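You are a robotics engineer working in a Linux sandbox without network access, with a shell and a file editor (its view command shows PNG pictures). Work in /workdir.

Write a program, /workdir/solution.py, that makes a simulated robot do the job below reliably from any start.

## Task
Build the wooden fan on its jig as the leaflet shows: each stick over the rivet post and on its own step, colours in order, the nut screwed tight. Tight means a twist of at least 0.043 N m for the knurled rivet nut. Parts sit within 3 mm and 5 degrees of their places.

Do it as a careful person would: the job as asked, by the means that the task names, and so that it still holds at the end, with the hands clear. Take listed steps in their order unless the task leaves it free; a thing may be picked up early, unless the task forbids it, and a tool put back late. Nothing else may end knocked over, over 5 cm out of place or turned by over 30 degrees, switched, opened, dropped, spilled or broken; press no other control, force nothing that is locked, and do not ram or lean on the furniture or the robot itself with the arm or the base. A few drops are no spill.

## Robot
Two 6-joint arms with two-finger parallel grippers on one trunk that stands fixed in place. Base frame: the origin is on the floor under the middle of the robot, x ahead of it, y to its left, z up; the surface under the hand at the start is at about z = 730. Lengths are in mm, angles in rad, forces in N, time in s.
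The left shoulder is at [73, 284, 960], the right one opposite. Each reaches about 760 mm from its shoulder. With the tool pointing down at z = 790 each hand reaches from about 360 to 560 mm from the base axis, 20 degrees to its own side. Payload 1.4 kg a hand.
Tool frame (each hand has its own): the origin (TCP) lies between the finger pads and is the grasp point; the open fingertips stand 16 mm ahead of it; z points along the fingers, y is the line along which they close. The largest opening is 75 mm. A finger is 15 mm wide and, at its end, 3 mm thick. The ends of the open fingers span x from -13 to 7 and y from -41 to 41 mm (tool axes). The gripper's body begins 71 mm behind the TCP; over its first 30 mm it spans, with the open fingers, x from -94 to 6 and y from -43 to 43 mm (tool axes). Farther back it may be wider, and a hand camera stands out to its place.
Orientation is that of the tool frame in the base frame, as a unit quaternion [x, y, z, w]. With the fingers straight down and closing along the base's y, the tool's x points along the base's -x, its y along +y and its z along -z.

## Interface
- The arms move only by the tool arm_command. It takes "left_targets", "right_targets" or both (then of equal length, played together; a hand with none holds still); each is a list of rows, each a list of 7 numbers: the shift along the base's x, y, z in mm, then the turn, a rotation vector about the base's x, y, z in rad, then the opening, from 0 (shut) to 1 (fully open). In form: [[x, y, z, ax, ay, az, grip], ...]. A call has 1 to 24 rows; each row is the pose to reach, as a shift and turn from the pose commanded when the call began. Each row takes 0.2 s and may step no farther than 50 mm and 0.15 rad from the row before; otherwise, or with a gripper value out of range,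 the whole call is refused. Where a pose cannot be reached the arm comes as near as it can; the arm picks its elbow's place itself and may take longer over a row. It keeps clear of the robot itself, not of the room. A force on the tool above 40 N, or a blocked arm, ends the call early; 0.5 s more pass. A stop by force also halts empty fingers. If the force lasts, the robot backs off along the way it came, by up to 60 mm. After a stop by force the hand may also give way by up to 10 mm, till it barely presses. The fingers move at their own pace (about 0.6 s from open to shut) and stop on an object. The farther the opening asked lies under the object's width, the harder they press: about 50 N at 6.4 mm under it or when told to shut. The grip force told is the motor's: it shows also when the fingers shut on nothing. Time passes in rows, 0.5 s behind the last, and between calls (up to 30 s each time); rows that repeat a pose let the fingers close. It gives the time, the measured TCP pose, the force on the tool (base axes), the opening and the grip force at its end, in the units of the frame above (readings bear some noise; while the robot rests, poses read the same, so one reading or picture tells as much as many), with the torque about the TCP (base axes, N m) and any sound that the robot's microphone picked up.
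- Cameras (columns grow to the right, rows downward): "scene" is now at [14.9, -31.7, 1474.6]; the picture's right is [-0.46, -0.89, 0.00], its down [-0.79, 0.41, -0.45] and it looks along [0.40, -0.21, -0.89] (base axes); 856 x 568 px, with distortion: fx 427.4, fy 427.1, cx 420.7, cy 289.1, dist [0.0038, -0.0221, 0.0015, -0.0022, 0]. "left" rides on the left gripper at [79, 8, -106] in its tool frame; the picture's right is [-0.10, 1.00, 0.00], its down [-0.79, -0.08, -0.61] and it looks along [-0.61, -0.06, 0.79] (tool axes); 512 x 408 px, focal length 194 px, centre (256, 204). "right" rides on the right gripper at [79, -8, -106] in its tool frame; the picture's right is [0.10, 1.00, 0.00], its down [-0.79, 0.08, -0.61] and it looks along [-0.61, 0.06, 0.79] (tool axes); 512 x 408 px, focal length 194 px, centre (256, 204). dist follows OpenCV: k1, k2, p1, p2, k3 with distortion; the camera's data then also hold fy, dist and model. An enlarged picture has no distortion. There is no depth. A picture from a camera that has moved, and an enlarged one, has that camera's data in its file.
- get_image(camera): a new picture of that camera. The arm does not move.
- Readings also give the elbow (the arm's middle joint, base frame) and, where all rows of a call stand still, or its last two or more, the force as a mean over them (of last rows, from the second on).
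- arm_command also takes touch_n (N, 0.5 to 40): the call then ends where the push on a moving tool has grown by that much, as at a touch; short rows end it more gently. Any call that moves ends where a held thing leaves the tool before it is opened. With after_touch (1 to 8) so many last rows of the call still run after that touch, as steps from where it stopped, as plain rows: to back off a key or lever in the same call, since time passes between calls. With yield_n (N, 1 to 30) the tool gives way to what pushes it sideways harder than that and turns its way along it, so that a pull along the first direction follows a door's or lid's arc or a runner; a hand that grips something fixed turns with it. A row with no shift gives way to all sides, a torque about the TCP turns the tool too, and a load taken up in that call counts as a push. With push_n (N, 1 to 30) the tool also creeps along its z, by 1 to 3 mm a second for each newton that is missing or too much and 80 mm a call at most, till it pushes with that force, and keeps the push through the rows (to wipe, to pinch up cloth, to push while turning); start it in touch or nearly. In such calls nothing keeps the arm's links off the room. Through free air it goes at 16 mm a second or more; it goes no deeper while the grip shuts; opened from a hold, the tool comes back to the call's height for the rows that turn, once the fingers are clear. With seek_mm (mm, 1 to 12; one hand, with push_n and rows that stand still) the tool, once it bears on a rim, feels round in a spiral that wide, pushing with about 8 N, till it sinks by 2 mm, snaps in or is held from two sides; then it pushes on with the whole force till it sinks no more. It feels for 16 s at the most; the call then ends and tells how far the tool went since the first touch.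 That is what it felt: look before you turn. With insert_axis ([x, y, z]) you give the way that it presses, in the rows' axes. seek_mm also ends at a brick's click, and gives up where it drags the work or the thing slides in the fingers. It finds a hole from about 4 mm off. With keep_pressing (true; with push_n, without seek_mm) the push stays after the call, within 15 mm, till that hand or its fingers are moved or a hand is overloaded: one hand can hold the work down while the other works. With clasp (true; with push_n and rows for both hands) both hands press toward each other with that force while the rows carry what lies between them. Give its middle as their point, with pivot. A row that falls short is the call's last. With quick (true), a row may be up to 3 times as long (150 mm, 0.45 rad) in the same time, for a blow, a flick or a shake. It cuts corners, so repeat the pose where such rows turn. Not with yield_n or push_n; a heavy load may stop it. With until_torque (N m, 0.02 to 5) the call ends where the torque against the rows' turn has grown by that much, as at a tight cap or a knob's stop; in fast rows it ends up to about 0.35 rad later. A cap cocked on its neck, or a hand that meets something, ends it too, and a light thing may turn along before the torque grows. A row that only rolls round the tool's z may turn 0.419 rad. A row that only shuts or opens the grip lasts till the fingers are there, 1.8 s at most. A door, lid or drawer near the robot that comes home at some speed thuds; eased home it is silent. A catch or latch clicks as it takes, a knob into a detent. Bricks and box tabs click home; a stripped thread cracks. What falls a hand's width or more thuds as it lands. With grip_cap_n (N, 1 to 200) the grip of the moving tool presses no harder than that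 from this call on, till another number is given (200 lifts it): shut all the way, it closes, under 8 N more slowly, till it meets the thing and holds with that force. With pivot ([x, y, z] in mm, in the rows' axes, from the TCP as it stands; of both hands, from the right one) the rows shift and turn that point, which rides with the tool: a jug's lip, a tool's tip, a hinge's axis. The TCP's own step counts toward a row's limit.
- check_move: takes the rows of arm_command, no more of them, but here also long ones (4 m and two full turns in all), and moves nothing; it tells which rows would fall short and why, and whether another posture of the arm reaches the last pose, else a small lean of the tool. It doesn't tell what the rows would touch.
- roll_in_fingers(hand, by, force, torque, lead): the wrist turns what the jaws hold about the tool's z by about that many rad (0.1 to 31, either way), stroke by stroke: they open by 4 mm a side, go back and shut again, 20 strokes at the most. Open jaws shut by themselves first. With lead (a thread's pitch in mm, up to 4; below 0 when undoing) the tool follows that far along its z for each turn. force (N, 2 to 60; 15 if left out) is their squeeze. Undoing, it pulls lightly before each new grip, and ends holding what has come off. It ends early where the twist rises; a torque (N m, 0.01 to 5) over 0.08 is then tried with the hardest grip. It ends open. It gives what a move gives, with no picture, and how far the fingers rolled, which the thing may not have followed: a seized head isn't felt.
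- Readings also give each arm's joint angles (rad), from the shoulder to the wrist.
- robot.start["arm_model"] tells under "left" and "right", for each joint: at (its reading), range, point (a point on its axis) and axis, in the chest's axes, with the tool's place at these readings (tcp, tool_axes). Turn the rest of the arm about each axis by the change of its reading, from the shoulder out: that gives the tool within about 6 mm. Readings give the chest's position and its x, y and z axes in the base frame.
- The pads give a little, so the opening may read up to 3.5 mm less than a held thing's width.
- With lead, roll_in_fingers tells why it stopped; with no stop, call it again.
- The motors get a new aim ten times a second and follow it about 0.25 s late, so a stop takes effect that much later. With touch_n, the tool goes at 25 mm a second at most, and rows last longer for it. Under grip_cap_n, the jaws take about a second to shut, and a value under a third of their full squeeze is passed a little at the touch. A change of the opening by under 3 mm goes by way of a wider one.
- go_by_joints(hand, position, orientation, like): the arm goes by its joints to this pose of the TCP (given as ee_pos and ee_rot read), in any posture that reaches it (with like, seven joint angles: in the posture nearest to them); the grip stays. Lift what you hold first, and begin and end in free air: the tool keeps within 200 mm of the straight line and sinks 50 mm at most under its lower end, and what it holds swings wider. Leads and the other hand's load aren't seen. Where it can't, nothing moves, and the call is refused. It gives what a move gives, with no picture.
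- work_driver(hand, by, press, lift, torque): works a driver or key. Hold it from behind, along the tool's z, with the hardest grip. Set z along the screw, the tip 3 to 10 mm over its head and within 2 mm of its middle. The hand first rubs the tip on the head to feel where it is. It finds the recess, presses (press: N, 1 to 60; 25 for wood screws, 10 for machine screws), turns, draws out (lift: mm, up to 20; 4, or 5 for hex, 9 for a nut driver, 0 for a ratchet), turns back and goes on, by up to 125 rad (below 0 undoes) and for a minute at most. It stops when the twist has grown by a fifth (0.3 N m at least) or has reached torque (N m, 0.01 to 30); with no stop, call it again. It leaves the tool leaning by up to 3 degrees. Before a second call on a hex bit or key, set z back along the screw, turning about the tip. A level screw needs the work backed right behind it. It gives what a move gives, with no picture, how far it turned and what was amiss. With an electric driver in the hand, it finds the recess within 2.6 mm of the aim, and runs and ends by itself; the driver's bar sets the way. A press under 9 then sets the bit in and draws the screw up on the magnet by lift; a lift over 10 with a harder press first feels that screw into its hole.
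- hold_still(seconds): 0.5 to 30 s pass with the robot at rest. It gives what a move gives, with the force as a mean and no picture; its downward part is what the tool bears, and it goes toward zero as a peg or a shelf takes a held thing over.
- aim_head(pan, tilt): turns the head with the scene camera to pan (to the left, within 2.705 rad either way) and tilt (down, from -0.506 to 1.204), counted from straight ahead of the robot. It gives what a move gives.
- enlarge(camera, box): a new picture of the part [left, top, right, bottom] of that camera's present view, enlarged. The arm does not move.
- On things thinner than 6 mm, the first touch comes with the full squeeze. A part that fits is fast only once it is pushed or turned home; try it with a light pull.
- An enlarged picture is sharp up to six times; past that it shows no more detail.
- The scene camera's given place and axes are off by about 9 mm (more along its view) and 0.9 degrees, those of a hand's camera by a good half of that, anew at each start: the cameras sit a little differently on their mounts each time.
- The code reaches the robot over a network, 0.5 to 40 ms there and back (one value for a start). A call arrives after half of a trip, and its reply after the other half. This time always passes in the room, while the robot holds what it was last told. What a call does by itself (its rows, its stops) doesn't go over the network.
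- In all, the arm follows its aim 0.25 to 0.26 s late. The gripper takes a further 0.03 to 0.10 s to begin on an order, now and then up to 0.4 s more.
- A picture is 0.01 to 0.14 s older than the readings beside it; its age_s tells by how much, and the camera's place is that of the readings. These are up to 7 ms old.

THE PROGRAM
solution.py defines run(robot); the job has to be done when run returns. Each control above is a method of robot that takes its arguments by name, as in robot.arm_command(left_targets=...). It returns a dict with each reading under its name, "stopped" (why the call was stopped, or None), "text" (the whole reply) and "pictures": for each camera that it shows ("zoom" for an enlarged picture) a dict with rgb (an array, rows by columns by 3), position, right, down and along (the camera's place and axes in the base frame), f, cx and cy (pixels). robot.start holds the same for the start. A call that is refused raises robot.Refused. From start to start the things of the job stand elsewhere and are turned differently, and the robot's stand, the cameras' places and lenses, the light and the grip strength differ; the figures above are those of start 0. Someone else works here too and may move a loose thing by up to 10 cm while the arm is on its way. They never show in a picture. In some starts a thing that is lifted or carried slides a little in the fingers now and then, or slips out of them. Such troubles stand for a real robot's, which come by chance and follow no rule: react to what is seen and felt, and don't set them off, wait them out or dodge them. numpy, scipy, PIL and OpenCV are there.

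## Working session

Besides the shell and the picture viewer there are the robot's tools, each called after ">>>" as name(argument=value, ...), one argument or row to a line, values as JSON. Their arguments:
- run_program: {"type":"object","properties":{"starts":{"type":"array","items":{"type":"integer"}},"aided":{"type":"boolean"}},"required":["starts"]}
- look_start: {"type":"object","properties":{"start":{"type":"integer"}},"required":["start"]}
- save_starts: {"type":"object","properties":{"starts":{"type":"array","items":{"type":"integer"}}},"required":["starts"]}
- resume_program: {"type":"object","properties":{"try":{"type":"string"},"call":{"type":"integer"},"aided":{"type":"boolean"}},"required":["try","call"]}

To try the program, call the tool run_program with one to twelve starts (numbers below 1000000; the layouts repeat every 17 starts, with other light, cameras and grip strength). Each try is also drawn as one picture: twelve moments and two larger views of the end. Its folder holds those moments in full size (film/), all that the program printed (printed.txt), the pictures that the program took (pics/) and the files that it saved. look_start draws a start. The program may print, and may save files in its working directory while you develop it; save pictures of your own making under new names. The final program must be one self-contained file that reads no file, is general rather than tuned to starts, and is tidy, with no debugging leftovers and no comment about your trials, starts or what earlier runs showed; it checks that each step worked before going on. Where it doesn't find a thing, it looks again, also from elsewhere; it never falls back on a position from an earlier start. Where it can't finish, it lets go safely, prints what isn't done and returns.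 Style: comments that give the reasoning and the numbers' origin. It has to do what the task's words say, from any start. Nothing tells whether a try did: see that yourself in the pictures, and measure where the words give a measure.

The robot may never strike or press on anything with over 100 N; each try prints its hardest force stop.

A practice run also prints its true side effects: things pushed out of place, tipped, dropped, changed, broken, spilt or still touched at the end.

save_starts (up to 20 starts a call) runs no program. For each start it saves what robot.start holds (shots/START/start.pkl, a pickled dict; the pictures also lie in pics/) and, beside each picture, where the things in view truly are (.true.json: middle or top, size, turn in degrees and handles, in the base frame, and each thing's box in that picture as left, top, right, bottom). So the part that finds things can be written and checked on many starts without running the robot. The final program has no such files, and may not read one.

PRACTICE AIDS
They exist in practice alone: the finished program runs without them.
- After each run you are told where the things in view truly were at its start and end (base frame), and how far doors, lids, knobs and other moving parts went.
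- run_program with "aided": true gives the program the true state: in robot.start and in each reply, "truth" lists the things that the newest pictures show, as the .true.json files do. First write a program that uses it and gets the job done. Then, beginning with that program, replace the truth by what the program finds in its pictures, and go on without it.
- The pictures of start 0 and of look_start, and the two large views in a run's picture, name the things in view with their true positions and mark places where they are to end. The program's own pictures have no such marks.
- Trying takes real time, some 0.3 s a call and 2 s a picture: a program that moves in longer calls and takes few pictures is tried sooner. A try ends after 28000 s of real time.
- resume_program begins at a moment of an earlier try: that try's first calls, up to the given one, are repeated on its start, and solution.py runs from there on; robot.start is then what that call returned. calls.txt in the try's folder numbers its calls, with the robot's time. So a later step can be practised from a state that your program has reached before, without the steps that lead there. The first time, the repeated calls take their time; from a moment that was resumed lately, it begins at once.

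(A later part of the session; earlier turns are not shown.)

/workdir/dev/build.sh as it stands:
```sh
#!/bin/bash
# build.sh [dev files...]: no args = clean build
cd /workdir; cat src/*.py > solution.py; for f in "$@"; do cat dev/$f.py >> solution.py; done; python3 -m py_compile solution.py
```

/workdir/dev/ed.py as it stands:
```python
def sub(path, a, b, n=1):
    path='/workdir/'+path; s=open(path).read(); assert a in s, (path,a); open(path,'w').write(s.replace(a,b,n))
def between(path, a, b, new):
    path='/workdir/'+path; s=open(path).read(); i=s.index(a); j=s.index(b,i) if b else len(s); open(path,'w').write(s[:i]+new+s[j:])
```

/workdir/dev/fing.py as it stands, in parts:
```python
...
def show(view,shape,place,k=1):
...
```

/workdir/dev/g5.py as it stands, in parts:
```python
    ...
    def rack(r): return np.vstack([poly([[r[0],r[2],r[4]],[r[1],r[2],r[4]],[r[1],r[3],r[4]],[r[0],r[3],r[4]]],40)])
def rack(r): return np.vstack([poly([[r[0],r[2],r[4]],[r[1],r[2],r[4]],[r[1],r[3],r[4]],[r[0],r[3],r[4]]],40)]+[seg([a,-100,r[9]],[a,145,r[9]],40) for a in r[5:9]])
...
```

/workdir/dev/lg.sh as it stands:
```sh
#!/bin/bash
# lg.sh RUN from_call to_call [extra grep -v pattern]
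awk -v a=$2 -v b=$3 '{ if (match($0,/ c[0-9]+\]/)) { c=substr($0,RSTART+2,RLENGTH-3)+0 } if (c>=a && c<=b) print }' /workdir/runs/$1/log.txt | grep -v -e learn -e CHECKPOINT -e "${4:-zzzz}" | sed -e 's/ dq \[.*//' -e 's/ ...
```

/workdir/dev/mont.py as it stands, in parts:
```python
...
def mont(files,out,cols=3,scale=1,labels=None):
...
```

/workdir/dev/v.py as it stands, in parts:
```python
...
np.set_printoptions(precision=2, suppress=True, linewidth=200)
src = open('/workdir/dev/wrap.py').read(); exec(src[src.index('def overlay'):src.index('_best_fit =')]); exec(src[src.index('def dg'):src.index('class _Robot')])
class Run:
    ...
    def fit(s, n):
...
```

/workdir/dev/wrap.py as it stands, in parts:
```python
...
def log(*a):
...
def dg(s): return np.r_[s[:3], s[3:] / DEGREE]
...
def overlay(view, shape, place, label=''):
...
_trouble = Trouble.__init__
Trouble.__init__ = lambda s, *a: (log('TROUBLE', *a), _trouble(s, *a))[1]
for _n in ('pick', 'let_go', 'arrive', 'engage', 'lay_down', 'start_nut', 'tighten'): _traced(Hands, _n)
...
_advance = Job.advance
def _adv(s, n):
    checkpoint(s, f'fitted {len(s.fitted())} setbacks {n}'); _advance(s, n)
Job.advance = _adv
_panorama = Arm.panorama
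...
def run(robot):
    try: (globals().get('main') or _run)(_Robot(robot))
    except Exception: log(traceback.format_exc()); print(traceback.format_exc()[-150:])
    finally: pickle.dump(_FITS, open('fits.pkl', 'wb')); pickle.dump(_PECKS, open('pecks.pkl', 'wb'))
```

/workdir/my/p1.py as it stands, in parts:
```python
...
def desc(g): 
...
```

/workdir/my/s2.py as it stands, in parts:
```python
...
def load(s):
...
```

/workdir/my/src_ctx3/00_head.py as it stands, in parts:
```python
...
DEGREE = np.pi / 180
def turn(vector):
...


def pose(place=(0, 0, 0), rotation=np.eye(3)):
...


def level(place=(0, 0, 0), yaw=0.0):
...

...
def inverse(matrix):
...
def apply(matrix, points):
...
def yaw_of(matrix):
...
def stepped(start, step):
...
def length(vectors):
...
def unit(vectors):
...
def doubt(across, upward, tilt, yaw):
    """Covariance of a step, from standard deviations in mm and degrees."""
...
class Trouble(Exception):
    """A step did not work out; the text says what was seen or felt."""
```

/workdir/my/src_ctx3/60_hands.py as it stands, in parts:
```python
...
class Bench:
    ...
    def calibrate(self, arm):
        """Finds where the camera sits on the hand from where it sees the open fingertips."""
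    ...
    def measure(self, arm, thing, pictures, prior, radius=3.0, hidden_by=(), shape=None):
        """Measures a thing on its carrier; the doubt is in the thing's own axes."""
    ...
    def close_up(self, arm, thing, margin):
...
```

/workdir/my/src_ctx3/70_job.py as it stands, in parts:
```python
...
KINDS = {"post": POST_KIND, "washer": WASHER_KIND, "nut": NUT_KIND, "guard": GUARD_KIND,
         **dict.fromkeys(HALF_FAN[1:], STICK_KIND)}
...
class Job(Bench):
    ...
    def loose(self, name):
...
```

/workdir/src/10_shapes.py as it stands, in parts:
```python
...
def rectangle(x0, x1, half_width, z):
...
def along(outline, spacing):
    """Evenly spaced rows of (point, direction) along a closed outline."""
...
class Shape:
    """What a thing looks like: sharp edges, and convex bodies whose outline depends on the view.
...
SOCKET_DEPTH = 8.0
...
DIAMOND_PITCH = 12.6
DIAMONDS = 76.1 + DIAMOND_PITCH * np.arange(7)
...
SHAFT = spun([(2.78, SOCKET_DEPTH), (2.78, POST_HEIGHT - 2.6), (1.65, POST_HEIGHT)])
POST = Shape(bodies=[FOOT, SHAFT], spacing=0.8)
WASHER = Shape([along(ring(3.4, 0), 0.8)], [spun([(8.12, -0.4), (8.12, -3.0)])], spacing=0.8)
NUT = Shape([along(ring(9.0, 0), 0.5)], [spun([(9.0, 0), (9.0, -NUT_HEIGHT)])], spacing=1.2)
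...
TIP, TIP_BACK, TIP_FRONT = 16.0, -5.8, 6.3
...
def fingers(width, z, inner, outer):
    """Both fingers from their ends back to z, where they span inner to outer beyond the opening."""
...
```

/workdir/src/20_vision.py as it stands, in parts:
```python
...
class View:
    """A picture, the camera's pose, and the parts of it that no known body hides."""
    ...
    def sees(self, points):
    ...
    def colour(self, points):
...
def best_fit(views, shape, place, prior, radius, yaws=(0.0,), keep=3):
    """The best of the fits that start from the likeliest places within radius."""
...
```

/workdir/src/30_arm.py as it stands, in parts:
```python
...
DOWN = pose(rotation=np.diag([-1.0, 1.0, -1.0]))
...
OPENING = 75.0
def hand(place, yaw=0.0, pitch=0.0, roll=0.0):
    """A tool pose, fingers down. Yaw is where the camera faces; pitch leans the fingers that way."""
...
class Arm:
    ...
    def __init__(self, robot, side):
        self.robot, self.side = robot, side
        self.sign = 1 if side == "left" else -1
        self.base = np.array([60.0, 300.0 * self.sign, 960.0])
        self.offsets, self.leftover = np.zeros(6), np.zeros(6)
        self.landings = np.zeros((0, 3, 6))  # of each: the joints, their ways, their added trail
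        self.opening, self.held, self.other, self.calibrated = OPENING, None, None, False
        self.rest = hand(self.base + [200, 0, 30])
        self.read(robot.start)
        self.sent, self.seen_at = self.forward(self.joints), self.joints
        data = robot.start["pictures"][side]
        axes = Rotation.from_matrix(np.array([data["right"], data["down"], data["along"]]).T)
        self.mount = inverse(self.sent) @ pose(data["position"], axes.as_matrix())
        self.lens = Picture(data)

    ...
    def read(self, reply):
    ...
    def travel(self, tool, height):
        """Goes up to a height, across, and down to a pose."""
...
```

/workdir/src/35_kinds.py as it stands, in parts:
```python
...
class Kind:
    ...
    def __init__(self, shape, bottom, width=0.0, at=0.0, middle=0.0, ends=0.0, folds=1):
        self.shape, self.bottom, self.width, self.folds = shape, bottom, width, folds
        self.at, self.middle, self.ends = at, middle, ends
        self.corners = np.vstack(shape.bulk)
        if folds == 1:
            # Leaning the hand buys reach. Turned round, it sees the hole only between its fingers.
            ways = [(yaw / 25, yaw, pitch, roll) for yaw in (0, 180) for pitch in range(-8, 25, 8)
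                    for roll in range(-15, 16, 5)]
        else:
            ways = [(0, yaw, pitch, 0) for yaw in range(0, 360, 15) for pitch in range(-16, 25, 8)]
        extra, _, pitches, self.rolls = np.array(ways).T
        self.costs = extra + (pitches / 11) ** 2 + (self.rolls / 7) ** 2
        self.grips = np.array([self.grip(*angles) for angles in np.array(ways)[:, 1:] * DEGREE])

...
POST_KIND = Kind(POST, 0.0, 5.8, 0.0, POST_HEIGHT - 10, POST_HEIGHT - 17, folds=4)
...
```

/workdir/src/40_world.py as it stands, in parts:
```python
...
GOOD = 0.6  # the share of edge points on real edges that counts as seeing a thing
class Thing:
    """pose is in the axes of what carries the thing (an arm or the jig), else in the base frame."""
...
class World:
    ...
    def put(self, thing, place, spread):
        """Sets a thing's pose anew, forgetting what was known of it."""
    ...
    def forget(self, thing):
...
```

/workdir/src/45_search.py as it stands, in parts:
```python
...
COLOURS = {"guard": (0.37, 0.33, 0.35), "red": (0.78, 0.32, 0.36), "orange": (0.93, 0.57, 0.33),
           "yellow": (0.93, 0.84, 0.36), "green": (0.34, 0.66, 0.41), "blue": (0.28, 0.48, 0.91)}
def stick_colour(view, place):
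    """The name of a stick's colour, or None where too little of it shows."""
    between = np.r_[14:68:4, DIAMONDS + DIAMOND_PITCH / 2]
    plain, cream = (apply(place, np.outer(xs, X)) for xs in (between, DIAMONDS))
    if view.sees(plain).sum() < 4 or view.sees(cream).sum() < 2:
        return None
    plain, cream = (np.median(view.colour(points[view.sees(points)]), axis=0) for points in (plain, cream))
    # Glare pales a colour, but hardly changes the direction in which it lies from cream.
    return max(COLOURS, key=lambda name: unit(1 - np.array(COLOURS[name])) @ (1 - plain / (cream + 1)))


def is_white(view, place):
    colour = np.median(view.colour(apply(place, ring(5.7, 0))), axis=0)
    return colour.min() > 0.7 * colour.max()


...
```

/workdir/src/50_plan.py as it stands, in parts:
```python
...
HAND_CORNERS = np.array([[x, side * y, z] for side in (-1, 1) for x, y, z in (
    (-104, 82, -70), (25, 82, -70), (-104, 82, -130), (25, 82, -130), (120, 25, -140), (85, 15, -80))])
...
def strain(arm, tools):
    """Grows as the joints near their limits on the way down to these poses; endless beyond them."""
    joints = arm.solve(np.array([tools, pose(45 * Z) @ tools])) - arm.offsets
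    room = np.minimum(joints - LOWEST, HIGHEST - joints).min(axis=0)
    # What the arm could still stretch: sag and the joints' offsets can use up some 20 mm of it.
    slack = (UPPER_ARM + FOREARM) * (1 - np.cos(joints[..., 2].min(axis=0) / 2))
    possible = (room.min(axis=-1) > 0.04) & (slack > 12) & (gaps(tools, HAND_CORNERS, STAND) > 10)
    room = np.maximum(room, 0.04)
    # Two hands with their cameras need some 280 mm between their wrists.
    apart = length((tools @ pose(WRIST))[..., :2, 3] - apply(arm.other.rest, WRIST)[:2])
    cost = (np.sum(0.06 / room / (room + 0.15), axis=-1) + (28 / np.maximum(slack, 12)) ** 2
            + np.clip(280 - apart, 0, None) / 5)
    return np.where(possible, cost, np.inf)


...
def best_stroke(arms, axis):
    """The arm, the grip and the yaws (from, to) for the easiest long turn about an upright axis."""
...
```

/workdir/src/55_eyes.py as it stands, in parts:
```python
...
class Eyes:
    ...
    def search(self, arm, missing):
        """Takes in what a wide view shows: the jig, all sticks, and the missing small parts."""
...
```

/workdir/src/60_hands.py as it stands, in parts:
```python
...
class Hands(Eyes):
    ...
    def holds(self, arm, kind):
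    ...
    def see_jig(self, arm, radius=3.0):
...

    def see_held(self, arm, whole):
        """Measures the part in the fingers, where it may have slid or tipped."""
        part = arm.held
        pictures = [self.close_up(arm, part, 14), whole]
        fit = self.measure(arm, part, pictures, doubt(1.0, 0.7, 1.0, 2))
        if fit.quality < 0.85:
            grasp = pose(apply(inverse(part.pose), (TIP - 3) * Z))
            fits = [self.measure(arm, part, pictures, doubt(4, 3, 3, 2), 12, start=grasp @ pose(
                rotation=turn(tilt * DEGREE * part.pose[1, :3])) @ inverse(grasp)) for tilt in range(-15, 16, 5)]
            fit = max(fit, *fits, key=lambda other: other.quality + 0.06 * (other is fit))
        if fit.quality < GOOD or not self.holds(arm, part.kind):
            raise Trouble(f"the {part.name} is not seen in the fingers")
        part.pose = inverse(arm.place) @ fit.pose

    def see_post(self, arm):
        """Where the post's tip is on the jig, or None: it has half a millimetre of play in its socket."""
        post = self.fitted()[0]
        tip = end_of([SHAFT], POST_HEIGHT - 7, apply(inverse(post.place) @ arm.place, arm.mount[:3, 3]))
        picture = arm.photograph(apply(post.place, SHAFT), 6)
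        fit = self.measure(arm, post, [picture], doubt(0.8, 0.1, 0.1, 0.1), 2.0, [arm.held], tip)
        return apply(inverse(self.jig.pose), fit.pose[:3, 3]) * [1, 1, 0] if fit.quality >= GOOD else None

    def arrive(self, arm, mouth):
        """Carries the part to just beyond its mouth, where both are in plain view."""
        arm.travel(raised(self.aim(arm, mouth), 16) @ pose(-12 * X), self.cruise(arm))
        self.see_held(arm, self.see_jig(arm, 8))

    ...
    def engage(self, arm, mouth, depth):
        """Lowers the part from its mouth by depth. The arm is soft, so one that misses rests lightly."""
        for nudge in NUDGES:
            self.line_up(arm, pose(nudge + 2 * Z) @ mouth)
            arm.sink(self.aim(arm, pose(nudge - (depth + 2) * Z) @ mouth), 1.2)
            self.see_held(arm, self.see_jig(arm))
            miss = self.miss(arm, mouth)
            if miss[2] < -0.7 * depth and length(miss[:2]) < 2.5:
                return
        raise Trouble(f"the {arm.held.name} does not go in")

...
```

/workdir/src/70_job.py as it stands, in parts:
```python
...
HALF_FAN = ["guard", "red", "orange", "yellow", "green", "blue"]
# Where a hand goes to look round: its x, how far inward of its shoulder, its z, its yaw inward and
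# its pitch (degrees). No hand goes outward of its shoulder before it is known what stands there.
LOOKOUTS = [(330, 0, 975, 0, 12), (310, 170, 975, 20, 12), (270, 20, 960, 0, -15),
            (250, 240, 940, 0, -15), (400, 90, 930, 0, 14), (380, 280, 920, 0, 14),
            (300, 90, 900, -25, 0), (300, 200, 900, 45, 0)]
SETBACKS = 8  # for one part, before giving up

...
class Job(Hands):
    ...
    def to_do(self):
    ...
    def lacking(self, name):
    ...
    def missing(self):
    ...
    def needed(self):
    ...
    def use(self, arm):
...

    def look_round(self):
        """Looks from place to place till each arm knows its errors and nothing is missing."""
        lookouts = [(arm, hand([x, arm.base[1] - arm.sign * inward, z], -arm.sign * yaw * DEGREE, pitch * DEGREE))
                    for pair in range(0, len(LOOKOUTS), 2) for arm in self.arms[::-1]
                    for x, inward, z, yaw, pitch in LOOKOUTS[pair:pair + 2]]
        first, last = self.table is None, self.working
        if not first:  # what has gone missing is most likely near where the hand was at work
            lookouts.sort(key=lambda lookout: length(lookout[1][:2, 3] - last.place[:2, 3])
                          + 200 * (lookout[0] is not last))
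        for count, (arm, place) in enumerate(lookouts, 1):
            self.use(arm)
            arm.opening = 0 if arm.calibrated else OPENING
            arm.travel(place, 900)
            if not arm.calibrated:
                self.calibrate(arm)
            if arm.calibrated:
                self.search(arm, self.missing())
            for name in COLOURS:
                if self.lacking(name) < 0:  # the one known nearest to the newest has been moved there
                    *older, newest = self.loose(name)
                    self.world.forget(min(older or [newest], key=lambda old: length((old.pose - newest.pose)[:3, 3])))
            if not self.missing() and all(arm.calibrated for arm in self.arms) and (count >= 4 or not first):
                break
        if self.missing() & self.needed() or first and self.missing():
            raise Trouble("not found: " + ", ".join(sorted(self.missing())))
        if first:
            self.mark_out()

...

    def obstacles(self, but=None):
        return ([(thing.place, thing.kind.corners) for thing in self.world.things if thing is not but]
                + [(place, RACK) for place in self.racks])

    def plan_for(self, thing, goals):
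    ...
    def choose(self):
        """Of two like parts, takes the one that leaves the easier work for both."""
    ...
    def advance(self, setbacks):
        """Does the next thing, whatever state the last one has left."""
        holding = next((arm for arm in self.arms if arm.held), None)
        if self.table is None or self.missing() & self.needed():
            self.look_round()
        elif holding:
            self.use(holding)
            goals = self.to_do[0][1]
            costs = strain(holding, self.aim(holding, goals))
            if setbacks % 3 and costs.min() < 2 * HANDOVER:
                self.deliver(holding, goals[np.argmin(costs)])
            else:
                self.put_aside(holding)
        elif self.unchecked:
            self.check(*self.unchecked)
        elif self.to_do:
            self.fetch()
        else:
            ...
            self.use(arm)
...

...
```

View /workdir/my/m.png

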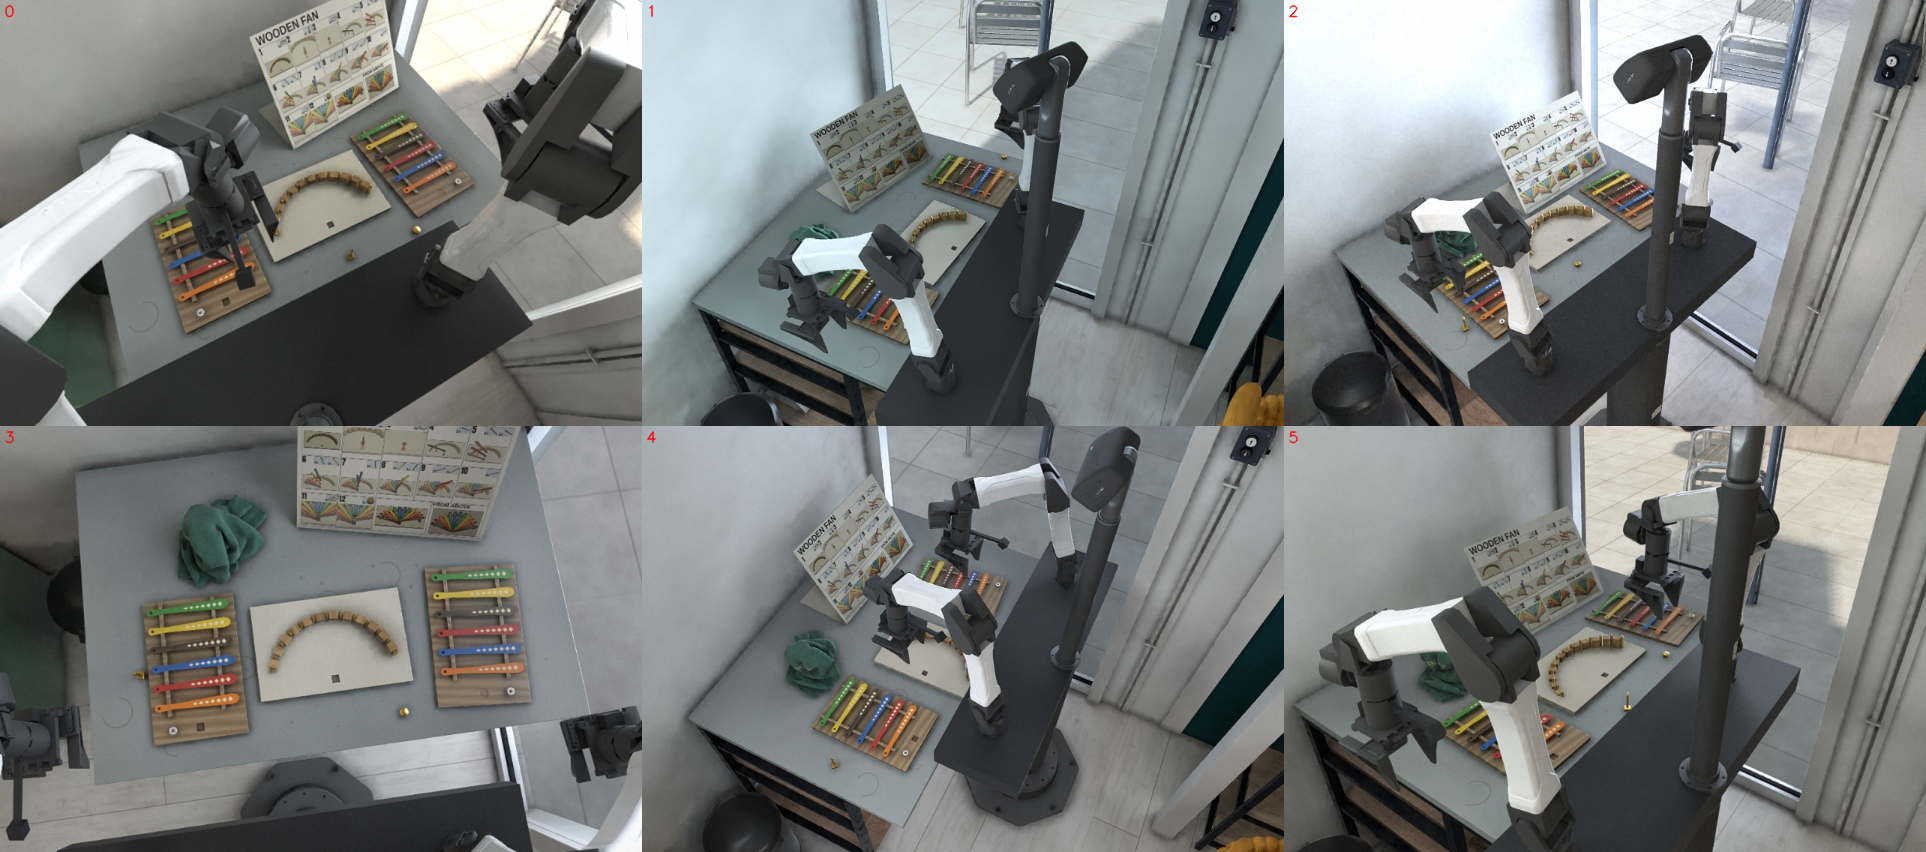

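```bash
cd /workdir
cat > my/t1.py <<'EOF'
import sys; sys.path.insert(0,'/workdir/dev')
from v import *
def posts(s):
    L=open(f'/workdir/runs/026_start{s}/log.txt').read().split('\n'); i=[k for k,l in enumerate(L) if '] engage' in l][0]
    a=[int(re.search(r'fit(\d+)',l)[1]) for l in L[:i] if re.search(r'fit\d+ POST.* r=3 ',l)][-1]
    b=[int(re.search(r'fit(\d+)',l)[1]) for l in L[i:] if re.search(r'fit\d+ POST.* r=3 ',l)][0]
    return a,b
if __name__=='__main__':
    ims=[];lab=[]
    for s in (102,103,105,108,109,115):
        r=Run(f'026_start{s}')
        for n in posts(s):
            vs,sh,d=r.fit(n); im=overlay(vs[0],sh,stepped(d['place'],d['step']),f"q={d['q']:.2f}"); ims.append(cv2.resize(im[30:380,110:400],None,fx=1.1,fy=1.1)); lab.append(f'{s} f{n}')
    mont(ims,'/workdir/my/m.png',6,1,lab)
EOF
python3 my/t1.py
```

```text
(no output)
```

View /workdir/my/m.png

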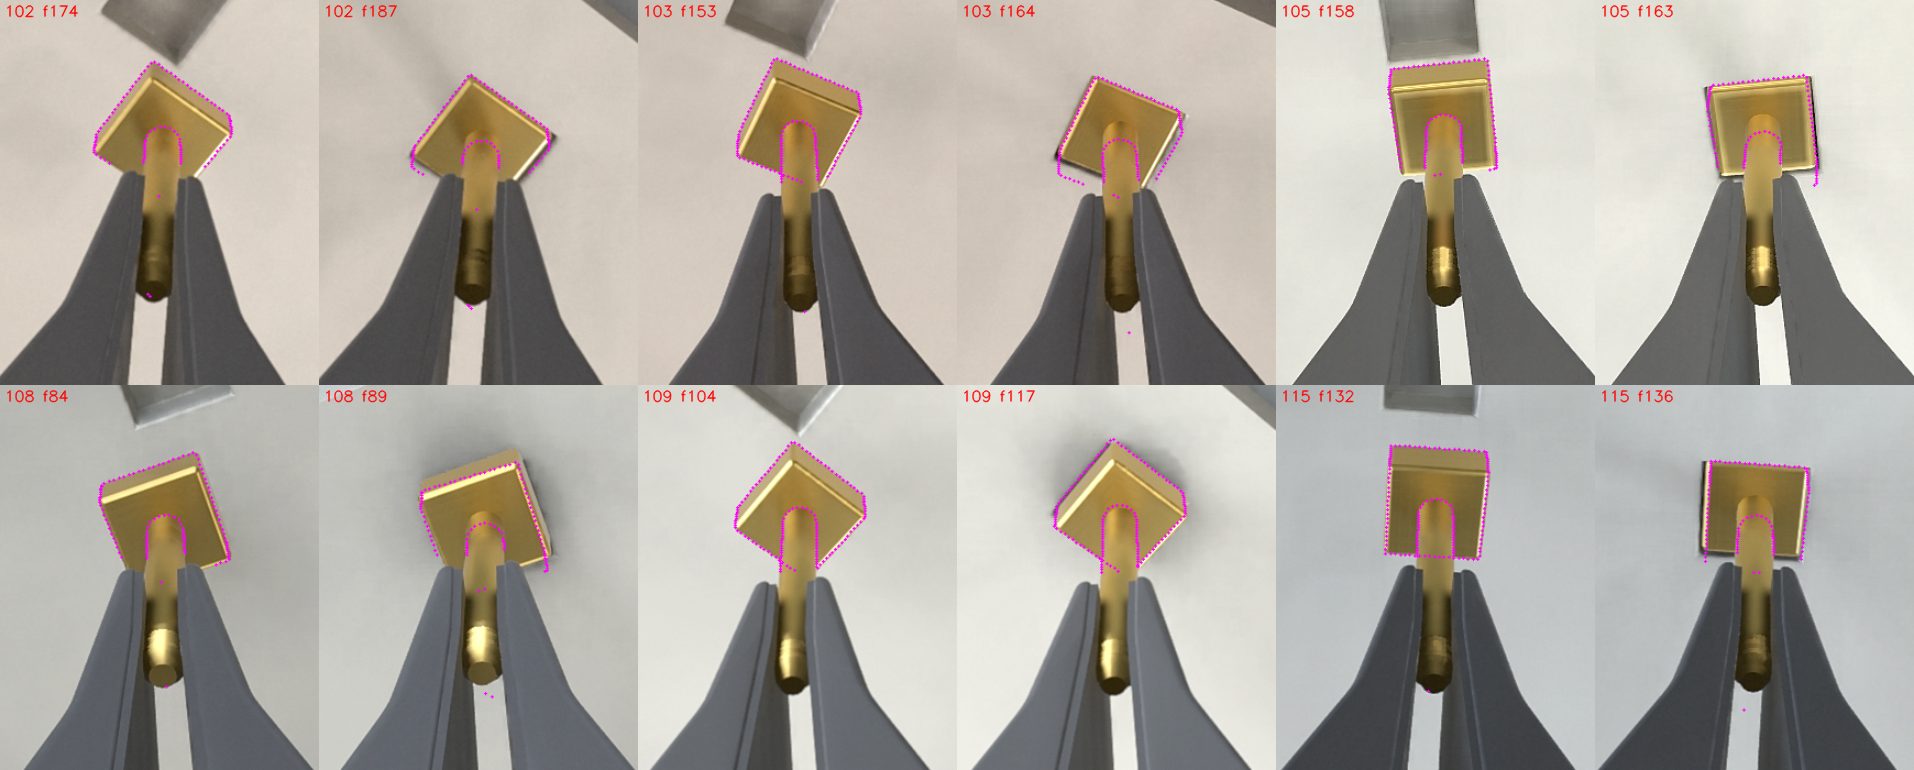

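```bash
cd /workdir && cat > my/t2.py <<'EOF'
import sys; sys.path.insert(0,'/workdir/my')
from t1 import *
mount={}
ims=[];lab=[]
def TOP(h,z): return Shape([along(rectangle(-h,h,h,z),0.8)],[SHAFT],spacing=0.8)
for s in (102,103,104,105,108,109,115):
    r=Run(f'026_start{s}'); a,b=posts(s)
    cks=sorted(glob.glob(r.dir+'/ck_*.pkl'),key=lambda f:int(f.split('_')[-1][:-4]))
    L=open(r.dir+'/log.txt').read(); side=re.findall(r'engage (\w+)',L)[0]
    class U(pickle.Unpickler):
        def persistent_load(s,n): return None if n in('lens','robot') else eval(n)
    job=U(open(cks[1],'rb')).load(); M=job.arms[side=='right'].mount
    for n,shape in ((a,POST),(a,TOP(7.5,7.8)),(b,TOP(7.5,7.8))):
        vs,sh,d=r.fit(n); tool=vs[0].camera@inverse(M)
        vs=[View(v.picture,v.camera,[apply(tool,B) for B in fingers(4.3+3,6,0,3)],margin=0.5) for v in vs]
        for v in vs: pass
        f=best_fit(vs,shape,d['place'],d['prior'],3); loc=np.kron(np.eye(2),tool[:3,:3].T)
        print(s,n,f'old q={d["q"]:.2f}',dg(loc@d['step']),f'new q={f.quality:.2f}',dg(loc@f.step))
        if n==b or shape is POST: im=overlay(vs[0],shape,f.pose); ims.append(cv2.resize(im[30:380,110:400],None,fx=.9,fy=.9)); lab.append(f'{s} f{n}')
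mont(ims,'/workdir/my/m.png',7,1,lab)
EOF
python3 my/t2.py
```

```text
102 174 old q=0.78 [-0.26 -0.08  0.25  0.84 -0.27  0.95] new q=0.75 [-0.26 -0.08  0.25  0.98 -0.23  0.93]
102 174 old q=0.78 [-0.26 -0.08  0.25  0.84 -0.27  0.95] new q=0.76 [-0.66 -0.05  0.16  1.   -0.49  0.85]
102 187 old q=0.66 [-1.9  -0.13 -0.29  1.   -0.4   0.18] new q=0.76 [-0.06  0.22 -0.1  -0.19 -0.39  0.11]
103 153 old q=0.83 [-0.27 -0.22  0.52  0.97  0.07  0.06] new q=0.80 [-0.31 -0.25  0.5   1.21 -0.75  0.17]
103 153 old q=0.83 [-0.27 -0.22  0.52  0.97  0.07  0.06] new q=0.77 [-0.34  0.02  0.17  0.22 -0.34  0.19]
103 164 old q=0.62 [-3.01 -0.47 -0.6   0.71  0.09 -0.12] new q=0.77 [-0.32  0.   -0.18  0.31 -0.61 -0.11]
104 129 old q=0.86 [-0.04  0.01  0.22  0.41 -0.01 -0.09] new q=0.84 [-0.06 -0.01  0.2   0.42 -0.49 -0.01]
104 129 old q=0.86 [-0.04  0.01  0.22  0.41 -0.01 -0.09] new q=0.81 [-0.39 -0.02  0.27  0.35  0.04 -0.04]
104 133 old q=0.65 [-2.34 -0.43 -0.4   1.33 -0.    0.55] new q=0.81 [-0.41  0.03 -0.14 -0.09 -0.62 -0.21]
105 158 old q=0.88 [ 0.13  0.02 -0.55 -0.27 -0.06 -0.59] new q=0.83 [ 1.05 -0.14 -0.54  0.98  0.23  0.68]
105 158 old q=0.88 [ 0.13  0.02 -0.55 -0.27 -0.06 -0.59] new q=0.76 [ 0.39  0.16 -0.3   0.08  0.13  0.24]
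105 163 old q=0.73 [-2.21  0.   -1.32 -1.38  0.15 -1.27] new q=0.73 [ 0.09  0.42 -0.18 -0.95  0.02  0.58]
108 84 old q=0.88 [-0.51 -0.15 -0.01  1.06  0.07  0.46] new q=0.80 [-0.53 -0.08  0.04  0.41 -0.01  0.38]
108 84 old q=0.88 [-0.51 -0.15 -0.01  1.06  0.07  0.46] new q=0.84 [-0.74  0.04 -0.24  0.01 -0.3  -0.41]
108 89 old q=0.72 [-1.98 -0.1  -0.22  0.55 -0.34  2.37] new q=0.76 [-0.35 -0.01 -0.19 -0.09 -0.68 -0.66]
109 104 old q=0.82 [-0.   -0.16  0.34  0.53  0.05  0.27] new q=0.80 [-0.01 -0.15  0.32  0.49 -0.11  0.27]
109 104 old q=0.82 [-0.   -0.16  0.34  0.53  0.05  0.27] new q=0.80 [-0.36 -0.06  0.27  0.05 -0.29 -0.11]
109 117 old q=0.81 [ 0.38 -0.34  0.09  0.98  0.25 -0.13] new q=0.80 [-0.43  0.05  0.07 -0.47 -0.33 -0.12]
115 132 old q=0.88 [-0.39 -0.02  0.33  0.23 -0.02 -0.64] new q=0.85 [-0.4   0.01  0.35  0.02 -0.06 -0.66]
115 132 old q=0.88 [-0.39 -0.02  0.33  0.23 -0.02 -0.64] new q=0.83 [-0.03  0.06 -0.25 -0.06 -0.25 -0.13]
115 136 old q=0.71 [-3.11  0.41 -0.77  0.01  0.09  0.23] new q=0.71 [-0.18  0.01 -0.2   0.48 -0.42  0.59]
```

View /workdir/my/m.png

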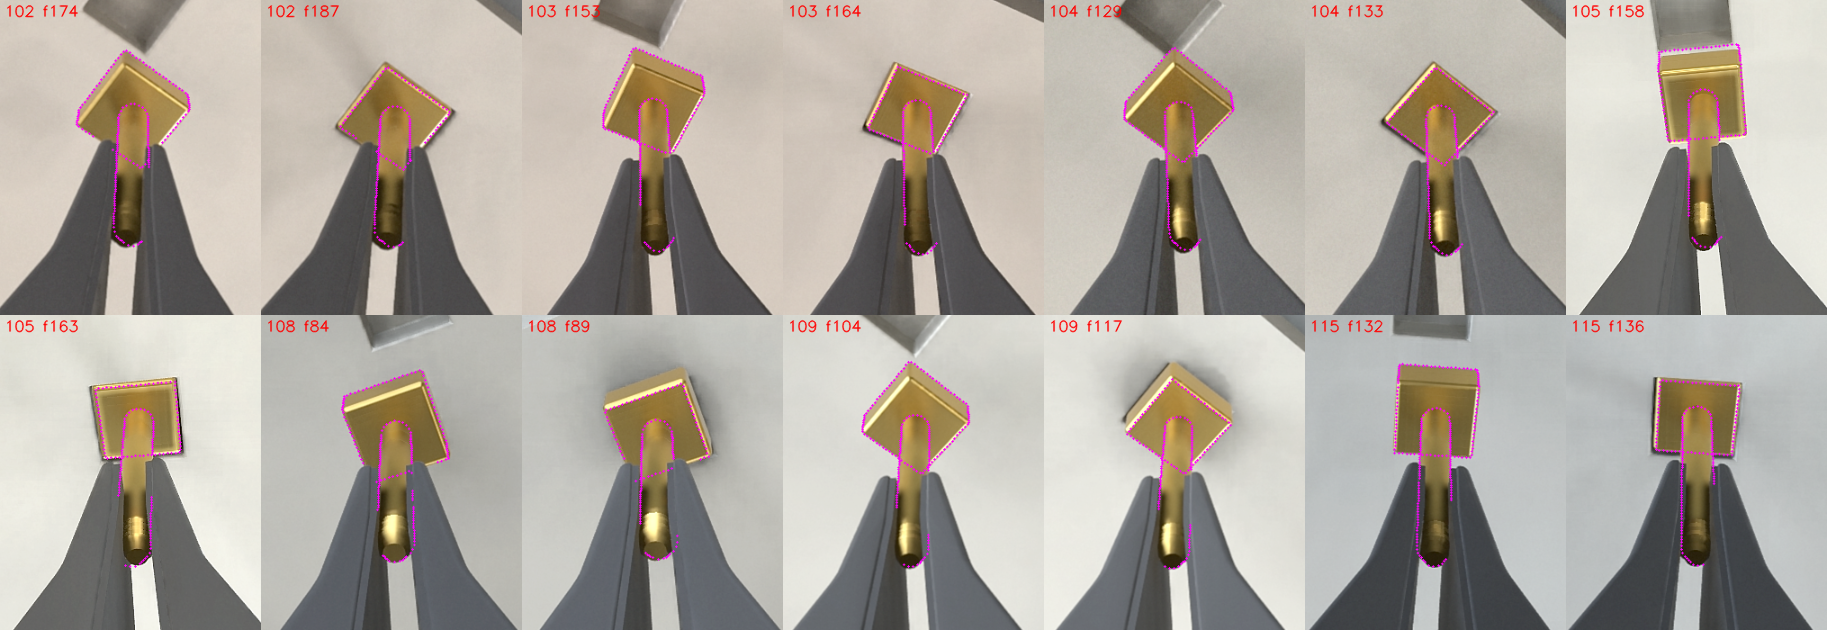

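```bash
cd /workdir && cat > /tmp/e.py <<'EOF'
import sys; sys.path.insert(0,'/workdir/dev')
from ed import *
sub('src/10_shapes.py','''WASHER = Shape(''','''SUNK_POST = Shape([along(rectangle(-7.5, 7.5, 7.5, SOCKET_DEPTH - 0.2), 0.8)], [SHAFT], spacing=0.8)
WASHER = Shape(''')
between('src/45_search.py','''    between = np.r_[14:68:4''','''

def is_white''','''    # Each diamond is compared with the wood right next to it, which lies in the same shade.
    cream, plain = (apply(place, np.outer(xs, X)) for xs in (DIAMONDS, DIAMONDS - DIAMOND_PITCH / 2))
    seen = view.sees(cream) & view.sees(plain)
    if seen.sum() < 3:
        return None
    share = np.median(view.colour(plain[seen]) / (view.colour(cream[seen]) + 1), axis=0)
    # Glare pales a colour, but hardly changes the direction in which it lies from cream.
    return max(COLOURS, key=lambda name: unit(1 - np.array(COLOURS[name])) @ (1 - share))
''')
between('src/60_hands.py','''    def see_held(self, arm, whole):''','''    def see_post(''','''    def see_held(self, arm, whole, shape=None):
        """Measures the part in the fingers, where it may have slid or tipped."""
        part = arm.held
        pictures = [self.close_up(arm, part, 14), whole]
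        fit = self.measure(arm, part, pictures, doubt(1.5, 1.2, 1.5, 2), shape=shape)
        if fit.quality < (0.85 if part.kind.folds == 1 else 0.68):  # brass shows weak edges
            grasp = pose(apply(inverse(part.pose), (TIP - 3) * Z))
            fits = [self.measure(arm, part, pictures, doubt(4, 3, 3, 2), 12, shape=shape, start=grasp @ pose(
                rotation=turn(tilt * DEGREE * part.pose[1, :3])) @ inverse(grasp)) for tilt in range(-15, 16, 5)]
            fit = max(fit, *fits, key=lambda other: other.quality + 0.1 * (other is fit))
        if fit.quality < GOOD or not self.holds(arm, part.kind):
            raise Trouble(f"the {part.name} is not seen in the fingers")
        part.pose = inverse(arm.place) @ fit.pose

''')
sub('src/60_hands.py','''            self.see_held(arm, self.see_jig(arm))
''','''            self.see_held(arm, self.see_jig(arm), SUNK_POST if arm.held.kind is POST_KIND else None)
''')
sub('src/60_hands.py','''pose(-12 * X), self.cruise''','''pose(-16 * X), self.cruise''')
sub('src/30_arm.py','''        self.rest = hand(self.base + [200, 0, 30])
''','''        self.rest = hand(self.base + [200, 0, 30])
        self.room = 0.0  # how far outward of the shoulder the room is known to be free
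''')
sub('src/50_plan.py','''    cost = (np.sum(0.06 / room / (room + 0.15), axis=-1) + (28 / np.maximum(slack, 12)) ** 2
            + np.clip(280 - apart, 0, None) / 5)
''','''    # Beyond the outermost thing there may be a wall, and one of glass does not show.
    outward = (arm.sign * (tools[..., 1, :3] @ HAND_CORNERS.T + tools[..., 1, 3:] - arm.base[1])).max(axis=-1)
    cost = (np.sum(0.06 / room / (room + 0.15), axis=-1) + (28 / np.maximum(slack, 12)) ** 2
            + np.clip(280 - apart, 0, None) / 5 + np.clip(outward - arm.room - 30, 0, None) / 8)
''')
between('src/70_job.py','''# Where a hand goes to look round''','''SETBACKS''','''# Where a hand goes to look round: its x, how far inward of its shoulder, its z, its yaw inward and
# its pitch (degrees). It goes outward only as far as the room is known to be free.
LOOKOUTS = [(330, 0, 975, 0, 12), (310, 170, 975, 20, 12), (270, 20, 960, 0, -15),
            (250, 240, 940, 0, -15), (270, -200, 960, -35, 0), (400, 90, 930, 0, 14),
            (380, 280, 920, 0, 14), (380, -150, 930, -30, 12), (300, 90, 900, -25, 0), (300, 200, 900, 45, 0)]
''')
between('src/70_job.py','''    def look_round(self):''','''    def obstacles(''','''    def look_round(self, setbacks):
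        """Looks from place to place till each arm knows its errors and nothing is missing."""
        lookouts = [(arm, *lookout) for pair in range(0, len(LOOKOUTS), 2) for arm in self.arms[::-1]
                    for lookout in LOOKOUTS[pair:pair + 2]]
        first, last = self.table is None, self.working
        if not first:  # what has gone missing is most likely near where the hand was at work
            lookouts.sort(key=lambda lookout: length((self.lookout(*lookout) - last.place)[:2, 3])
                          + 200 * (lookout[0] is not last))
        for count, (arm, *lookout) in enumerate(lookouts, 1):
            self.use(arm)
            arm.opening = 0 if arm.calibrated else OPENING
            # Each new round looks a little differently.
            arm.travel(self.lookout(arm, *lookout) @ level(yaw=0.25 * np.sin(setbacks)), 900)
            if not arm.calibrated:
                self.calibrate(arm)
            if arm.calibrated:
                self.search(arm, self.missing())
            for name in COLOURS:
                if self.lacking(name) < 0:  # the one known nearest to the newest has been moved there
                    *older, newest = self.loose(name)
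                    self.world.forget(min(older or [newest], key=lambda old: length((old.pose - newest.pose)[:3, 3])))
            if first and self.world.things:
                self.mark_out()
            if not self.missing() and all(arm.calibrated for arm in self.arms) and (count >= 4 or not first):
                break
        if self.missing() & self.needed() or first and self.missing():
            raise Trouble("not found: " + ", ".join(sorted(self.missing())))
        if first:
            self.table = self.mark_out()

    def lookout(self, arm, x, inward, z, yaw, pitch):
        inward = max(inward, min(130 - arm.room, 0))
        return hand([x, arm.base[1] - arm.sign * inward, z], -arm.sign * yaw * DEGREE, pitch * DEGREE)

    def mark_out(self):
        """The table reaches at least as far as the things on it, and so does the free room.

        Each arm is to rest folded up high, and turned as far outward as that room allows.
        """
        corners = np.vstack([apply(*obstacle) for obstacle in self.obstacles()])[:, :2]
        for arm in self.arms:
            arm.room = np.max(arm.sign * (corners[:, 1] - arm.base[1]))
            # The folded hand stands 300 mm out from the swing axis.
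            swing = arm.sign * np.arcsin(np.clip(arm.room / 300, 0, 0.85))
            arm.rest = hand(arm.base + turn(swing * Z) @ [200, 0, 30], swing)
        return corners.min(axis=0) - 15, corners.max(axis=0)

''')
sub('src/70_job.py','self.look_round()','self.look_round(setbacks)')
sub('dev/wrap.py',"def _adv(s, n):\n","def _adv(s, n):\n    if _STATE.get('lost', 0) >= 2: raise KeyboardInterrupt\n")
sub('dev/wrap.py',"Trouble.__init__ = lambda s, *a: (log('TROUBLE', *a), _trouble(s, *a))[1]","def _tr(s, *a):\n    log('TROUBLE', *a); _STATE['lost'] = _STATE.get('lost', 0) + ('not found' in a[0]); _trouble(s, *a)\nTrouble.__init__ = _tr")
sub('dev/wrap.py',"    except Exception: log(","    except KeyboardInterrupt: print('dev stop')\n    except Exception: log(")
EOF
python3 /tmp/e.py && dev/build.sh wrap && cat > dev/seed.py <<'EOF'

NUTS = {0: (207, -411), 2: (457, -437), 3: (178, -205), 6: (535, -160), 7: (369, -272), 9: (640, -270), 10: (330, -264), 13: (322, -88), 11: (305, -735)}
def seed(job, layout):
    things = [(n, p) for n, p in pickle.load(open('/workdir/my/layouts.pkl', 'rb'))[layout] if n != 'nut']
    if layout in NUTS: things.append(('nut', level([*NUTS[layout], 744])))
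    for name, place in things:
        t = job.jig if name == 'jig' else Thing(name, KINDS[name])
        job.world.put(t, place, doubt(3, .3, .1, 1.5))
        if name in COLOURS: job.racks.append(place)
    job.table = job.mark_out()
EOF
python3 - <<'EOF'
import sys; sys.path.insert(0,'/workdir/dev')
from ed import *
between('my/p1.py','    while job.loose(','    print(s,','''    while job.to_do and job.loose(job.to_do[0][0]) and len(out)<30:
        cost,t,a,g,e,d=job.choose(); cost=job.plan_for(t,job.to_do[0][1])[0]
        out.append(f"{t.name[:2]}{a.side[0].upper()}{cost:.0f}{desc(g) if t.kind.folds==1 or t.name=='nut' else ''}"+('' if d else f'>{e[0,3]:.0f},{e[1,3]:.0f},{yaw_of(e)/DEGREE:.0f}'))
        if t.name=='nut': out.append(f'y{yaw_of(t.pose@g@DOWN)/DEGREE:.0f}')
        t.pose=e
        if d: t.carrier=job.jig
    a,g,f,l=best_stroke(job.arms,job.jig.pose@level(55*Z)); out.append(f'| {a.side} {desc(g)} {f/DEGREE:.0f} {l/DEGREE:.0f}')
''')
EOF
timeout 570 python3 my/p1.py
```

```text
0 poR1 waR1 guR1 reL8(-8,-10) orL8(-8,-15) yeR1 grR2(0,5) blR1 blL17(8,5)>258,-134,-90 blR2(-8,0) grL17(8,5)>258,-134,-90 grR2(-8,0) yeL17(8,5)>258,-134,-90 yeR2(-8,0) orR1 reR1 guL17(8,5)>258,-134,-90 guR3(-8,0) waL7>258,-79,0 waR1 nuR1R(4,0) y-60 | right  465 300
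1 poL7 waL1 guR1 reL1 orL1 yeL1 grL2 blL2(8,0) blR1 grR1 yeR1 orR1 reR1 guL3(8,0) waR1 | right  480 315
2 poL10 waL2 guL2 reL1 orL2(0,-5) yeR3(8,5) grR5(8,10) blL3(8,-5) blR2(8,0) grL12(16,10) yeL6(16,5) orR1 reR1 guR1 waR1 nuR8R(0,0) y-90 | right (8,0) 480 315
3 poL6 waR5 guR6(8,10) reR4(0,10) orR4(-8,5) yeR3(-8,5) grR9>313,-53,0 grL1 blL1 blR10R(16,0) grL3 yeL1 orL2(-8,0) reL2(-8,0) guL5(-8,-5) waL1 nuLinf(-16,0) y0 | left  510 345
4 poL2 waR1 guL9R(8,0) reL3(-8,0) orL2(-8,0) yeL3(-8,0) grL9 blL5(-8,-10) blR1 grR3(0,5) yeR1 orR1 reR1 guR1 waL1 | right  465 300
5 poL2 waR2 guL3(-8,0) reL3(-8,-5) orL3(-8,-5) yeL9(-8,5)>307,178,-60 yeL2(8,0) grL12(-8,10)>307,178,-60 grL3(8,0) blL9(-8,0)>307,178,-60 blL3(16,0) blR4(16,5) grR5(8,10) yeR3(8,5) orR2(0,5) reR2(0,5) guR3(-8,0) waL2 | left (8,0) 420 255
6 poL8 waL2 guL8>272,-90,-10 guR2(-8,0) reR1 orR1 yeR2 grR9(0,10)>304,-168,20 grR2(8,0) blR2(8,0) blL3(-8,0) grL12(0,10)>270,289,80 grL2 yeL10 orL4(0,-10) reL5(8,-10) guR4(8,5) waR1 nuR2R y120 | right (8,0) 390 225
7 poL2 waR1 guL3(-8,0) reL3(-8,0) orL4(-8,-5) yeL9(-8,5)>301,166,-70 yeL2(8,0) grL14(-8,15)>301,-19,70 grR2(8,0) blL9(-8,0)>301,-19,70 blR2(8,0) blR2(8,0) grR5(0,10) yeR2(0,5) orR1 reR1 guR1 waL2 nuR25 y0 | right (8,0) 480 315
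8 poR7 waL2 guL9R(8,0) reL3(-8,0) orL3(-8,0) yeL3(-8,-5) grL6(0,-5) blL8(0,-10) blR1 grR1 yeR1 orR1 reR1 guR1 waR1 | right  480 315
9 poL8 waL2 guL2(-8,0) reL2(-8,0) orL2(-8,-5) yeL9(-8,5)>310,147,-80 yeL2(8,0) grL14(-8,15)>310,147,-80 grL3(8,0) blL7(8,-5) blR2(8,0) grR4(0,10) yeR2(0,5) orR1 reR1 guR1 waR2 nuR23(24,0) y0 | right (8,0) 480 315
10 poL12>314,-9,0 poR1 waL5>314,-9,0 waR1 guL6(-8,0) reL5(-8,-10) orL7(-8,-15) yeR3(8,5) grL16(0,15)>323,-64,-80 grR3 blR1 blL11(0,5)>308,-64,-80 blR3 grR6(0,15) yeL12(0,10)>308,-64,-80 yeR3(-8,0) orR1 reR1 guR1 waR1 nuR1 y0 | right  465 300
11 poL9 waL8>230,-69,0 waR11 guL15R(8,10) reL5(-8,-5) orL6(-8,-10) yeL13(0,-10) grL20R(-8,10) blL16(8,-15) blR1 grR2(0,5) yeR1 orR1 reR1 guR1 waR1 nuR7(-11,0) y45 | right  465 300
12 poL4 waL4 guL7(-8,0) reL4(-8,-5) orL4(-8,-5) yeL9(-8,0)>224,-25,-60 yeR1 grR2(8,5) blL9(-8,0)>224,-25,-60 blR1 blR1 grL11(-8,5)>224,-25,-60 grR1 yeR1 orR1 reR1 guR1 waR1 | right  465 300
13 poL12>297,20,0 poR1 waL5>282,-10,0 waR1 guL5(-8,-5) reL6(-8,-10) orL7(0,-15) yeL9(8,0)>280,-100,-60 yeR1 grR3(8,5) blL9(8,0)>280,-100,-60 blR1 blR1 grL10(8,5)>280,-100,-60 grR1 yeR2(0,5) orR1 reR1 guR1 waR1 nuR1 y30 | right  465 300
14 poL7 waL2 guL3(-8,0) reL1 orL1 yeL3(0,-5) grL7(8,0) blL4(0,-10) blR1 grR3(0,10) yeR1(0,5) orR1 reR1 guR1 waR1 | right  480 315
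15 poR1 waR3 guL12(0,5)>242,-93,-70 guR1 reL12>242,-93,-70 reR1 orL12>242,-93,-70 orR1 yeL13(8,5)>242,-93,-70 yeR1 grL17(8,10)>263,-122,-80 grR1 blL12>242,-93,-70 blR1 blR1 grR8(16,10) yeR4(16,5) orR1 reR1 guR2(8,5) waR1 | right  450 285
16 poL1 waL2 guL10R(8,0) reL7(-8,5) orL3(-8,0) yeL4(-8,0) grL8(-8,5) blL4(-8,-5) blR1 grR2(0,5) yeR1 orR1 reR1 guR1 waR1 | right  465 300
214.5262200832367
```

```bash
cd /workdir && python3 - <<'EOF'
import sys; sys.path.insert(0,'/workdir/dev')
from ed import *
sub('src/35_kinds.py','for pitch in range(-16, 25, 8)]','for pitch in range(-32, 33, 8)]')
EOF
dev/build.sh wrap
```

```text
(no output)
```

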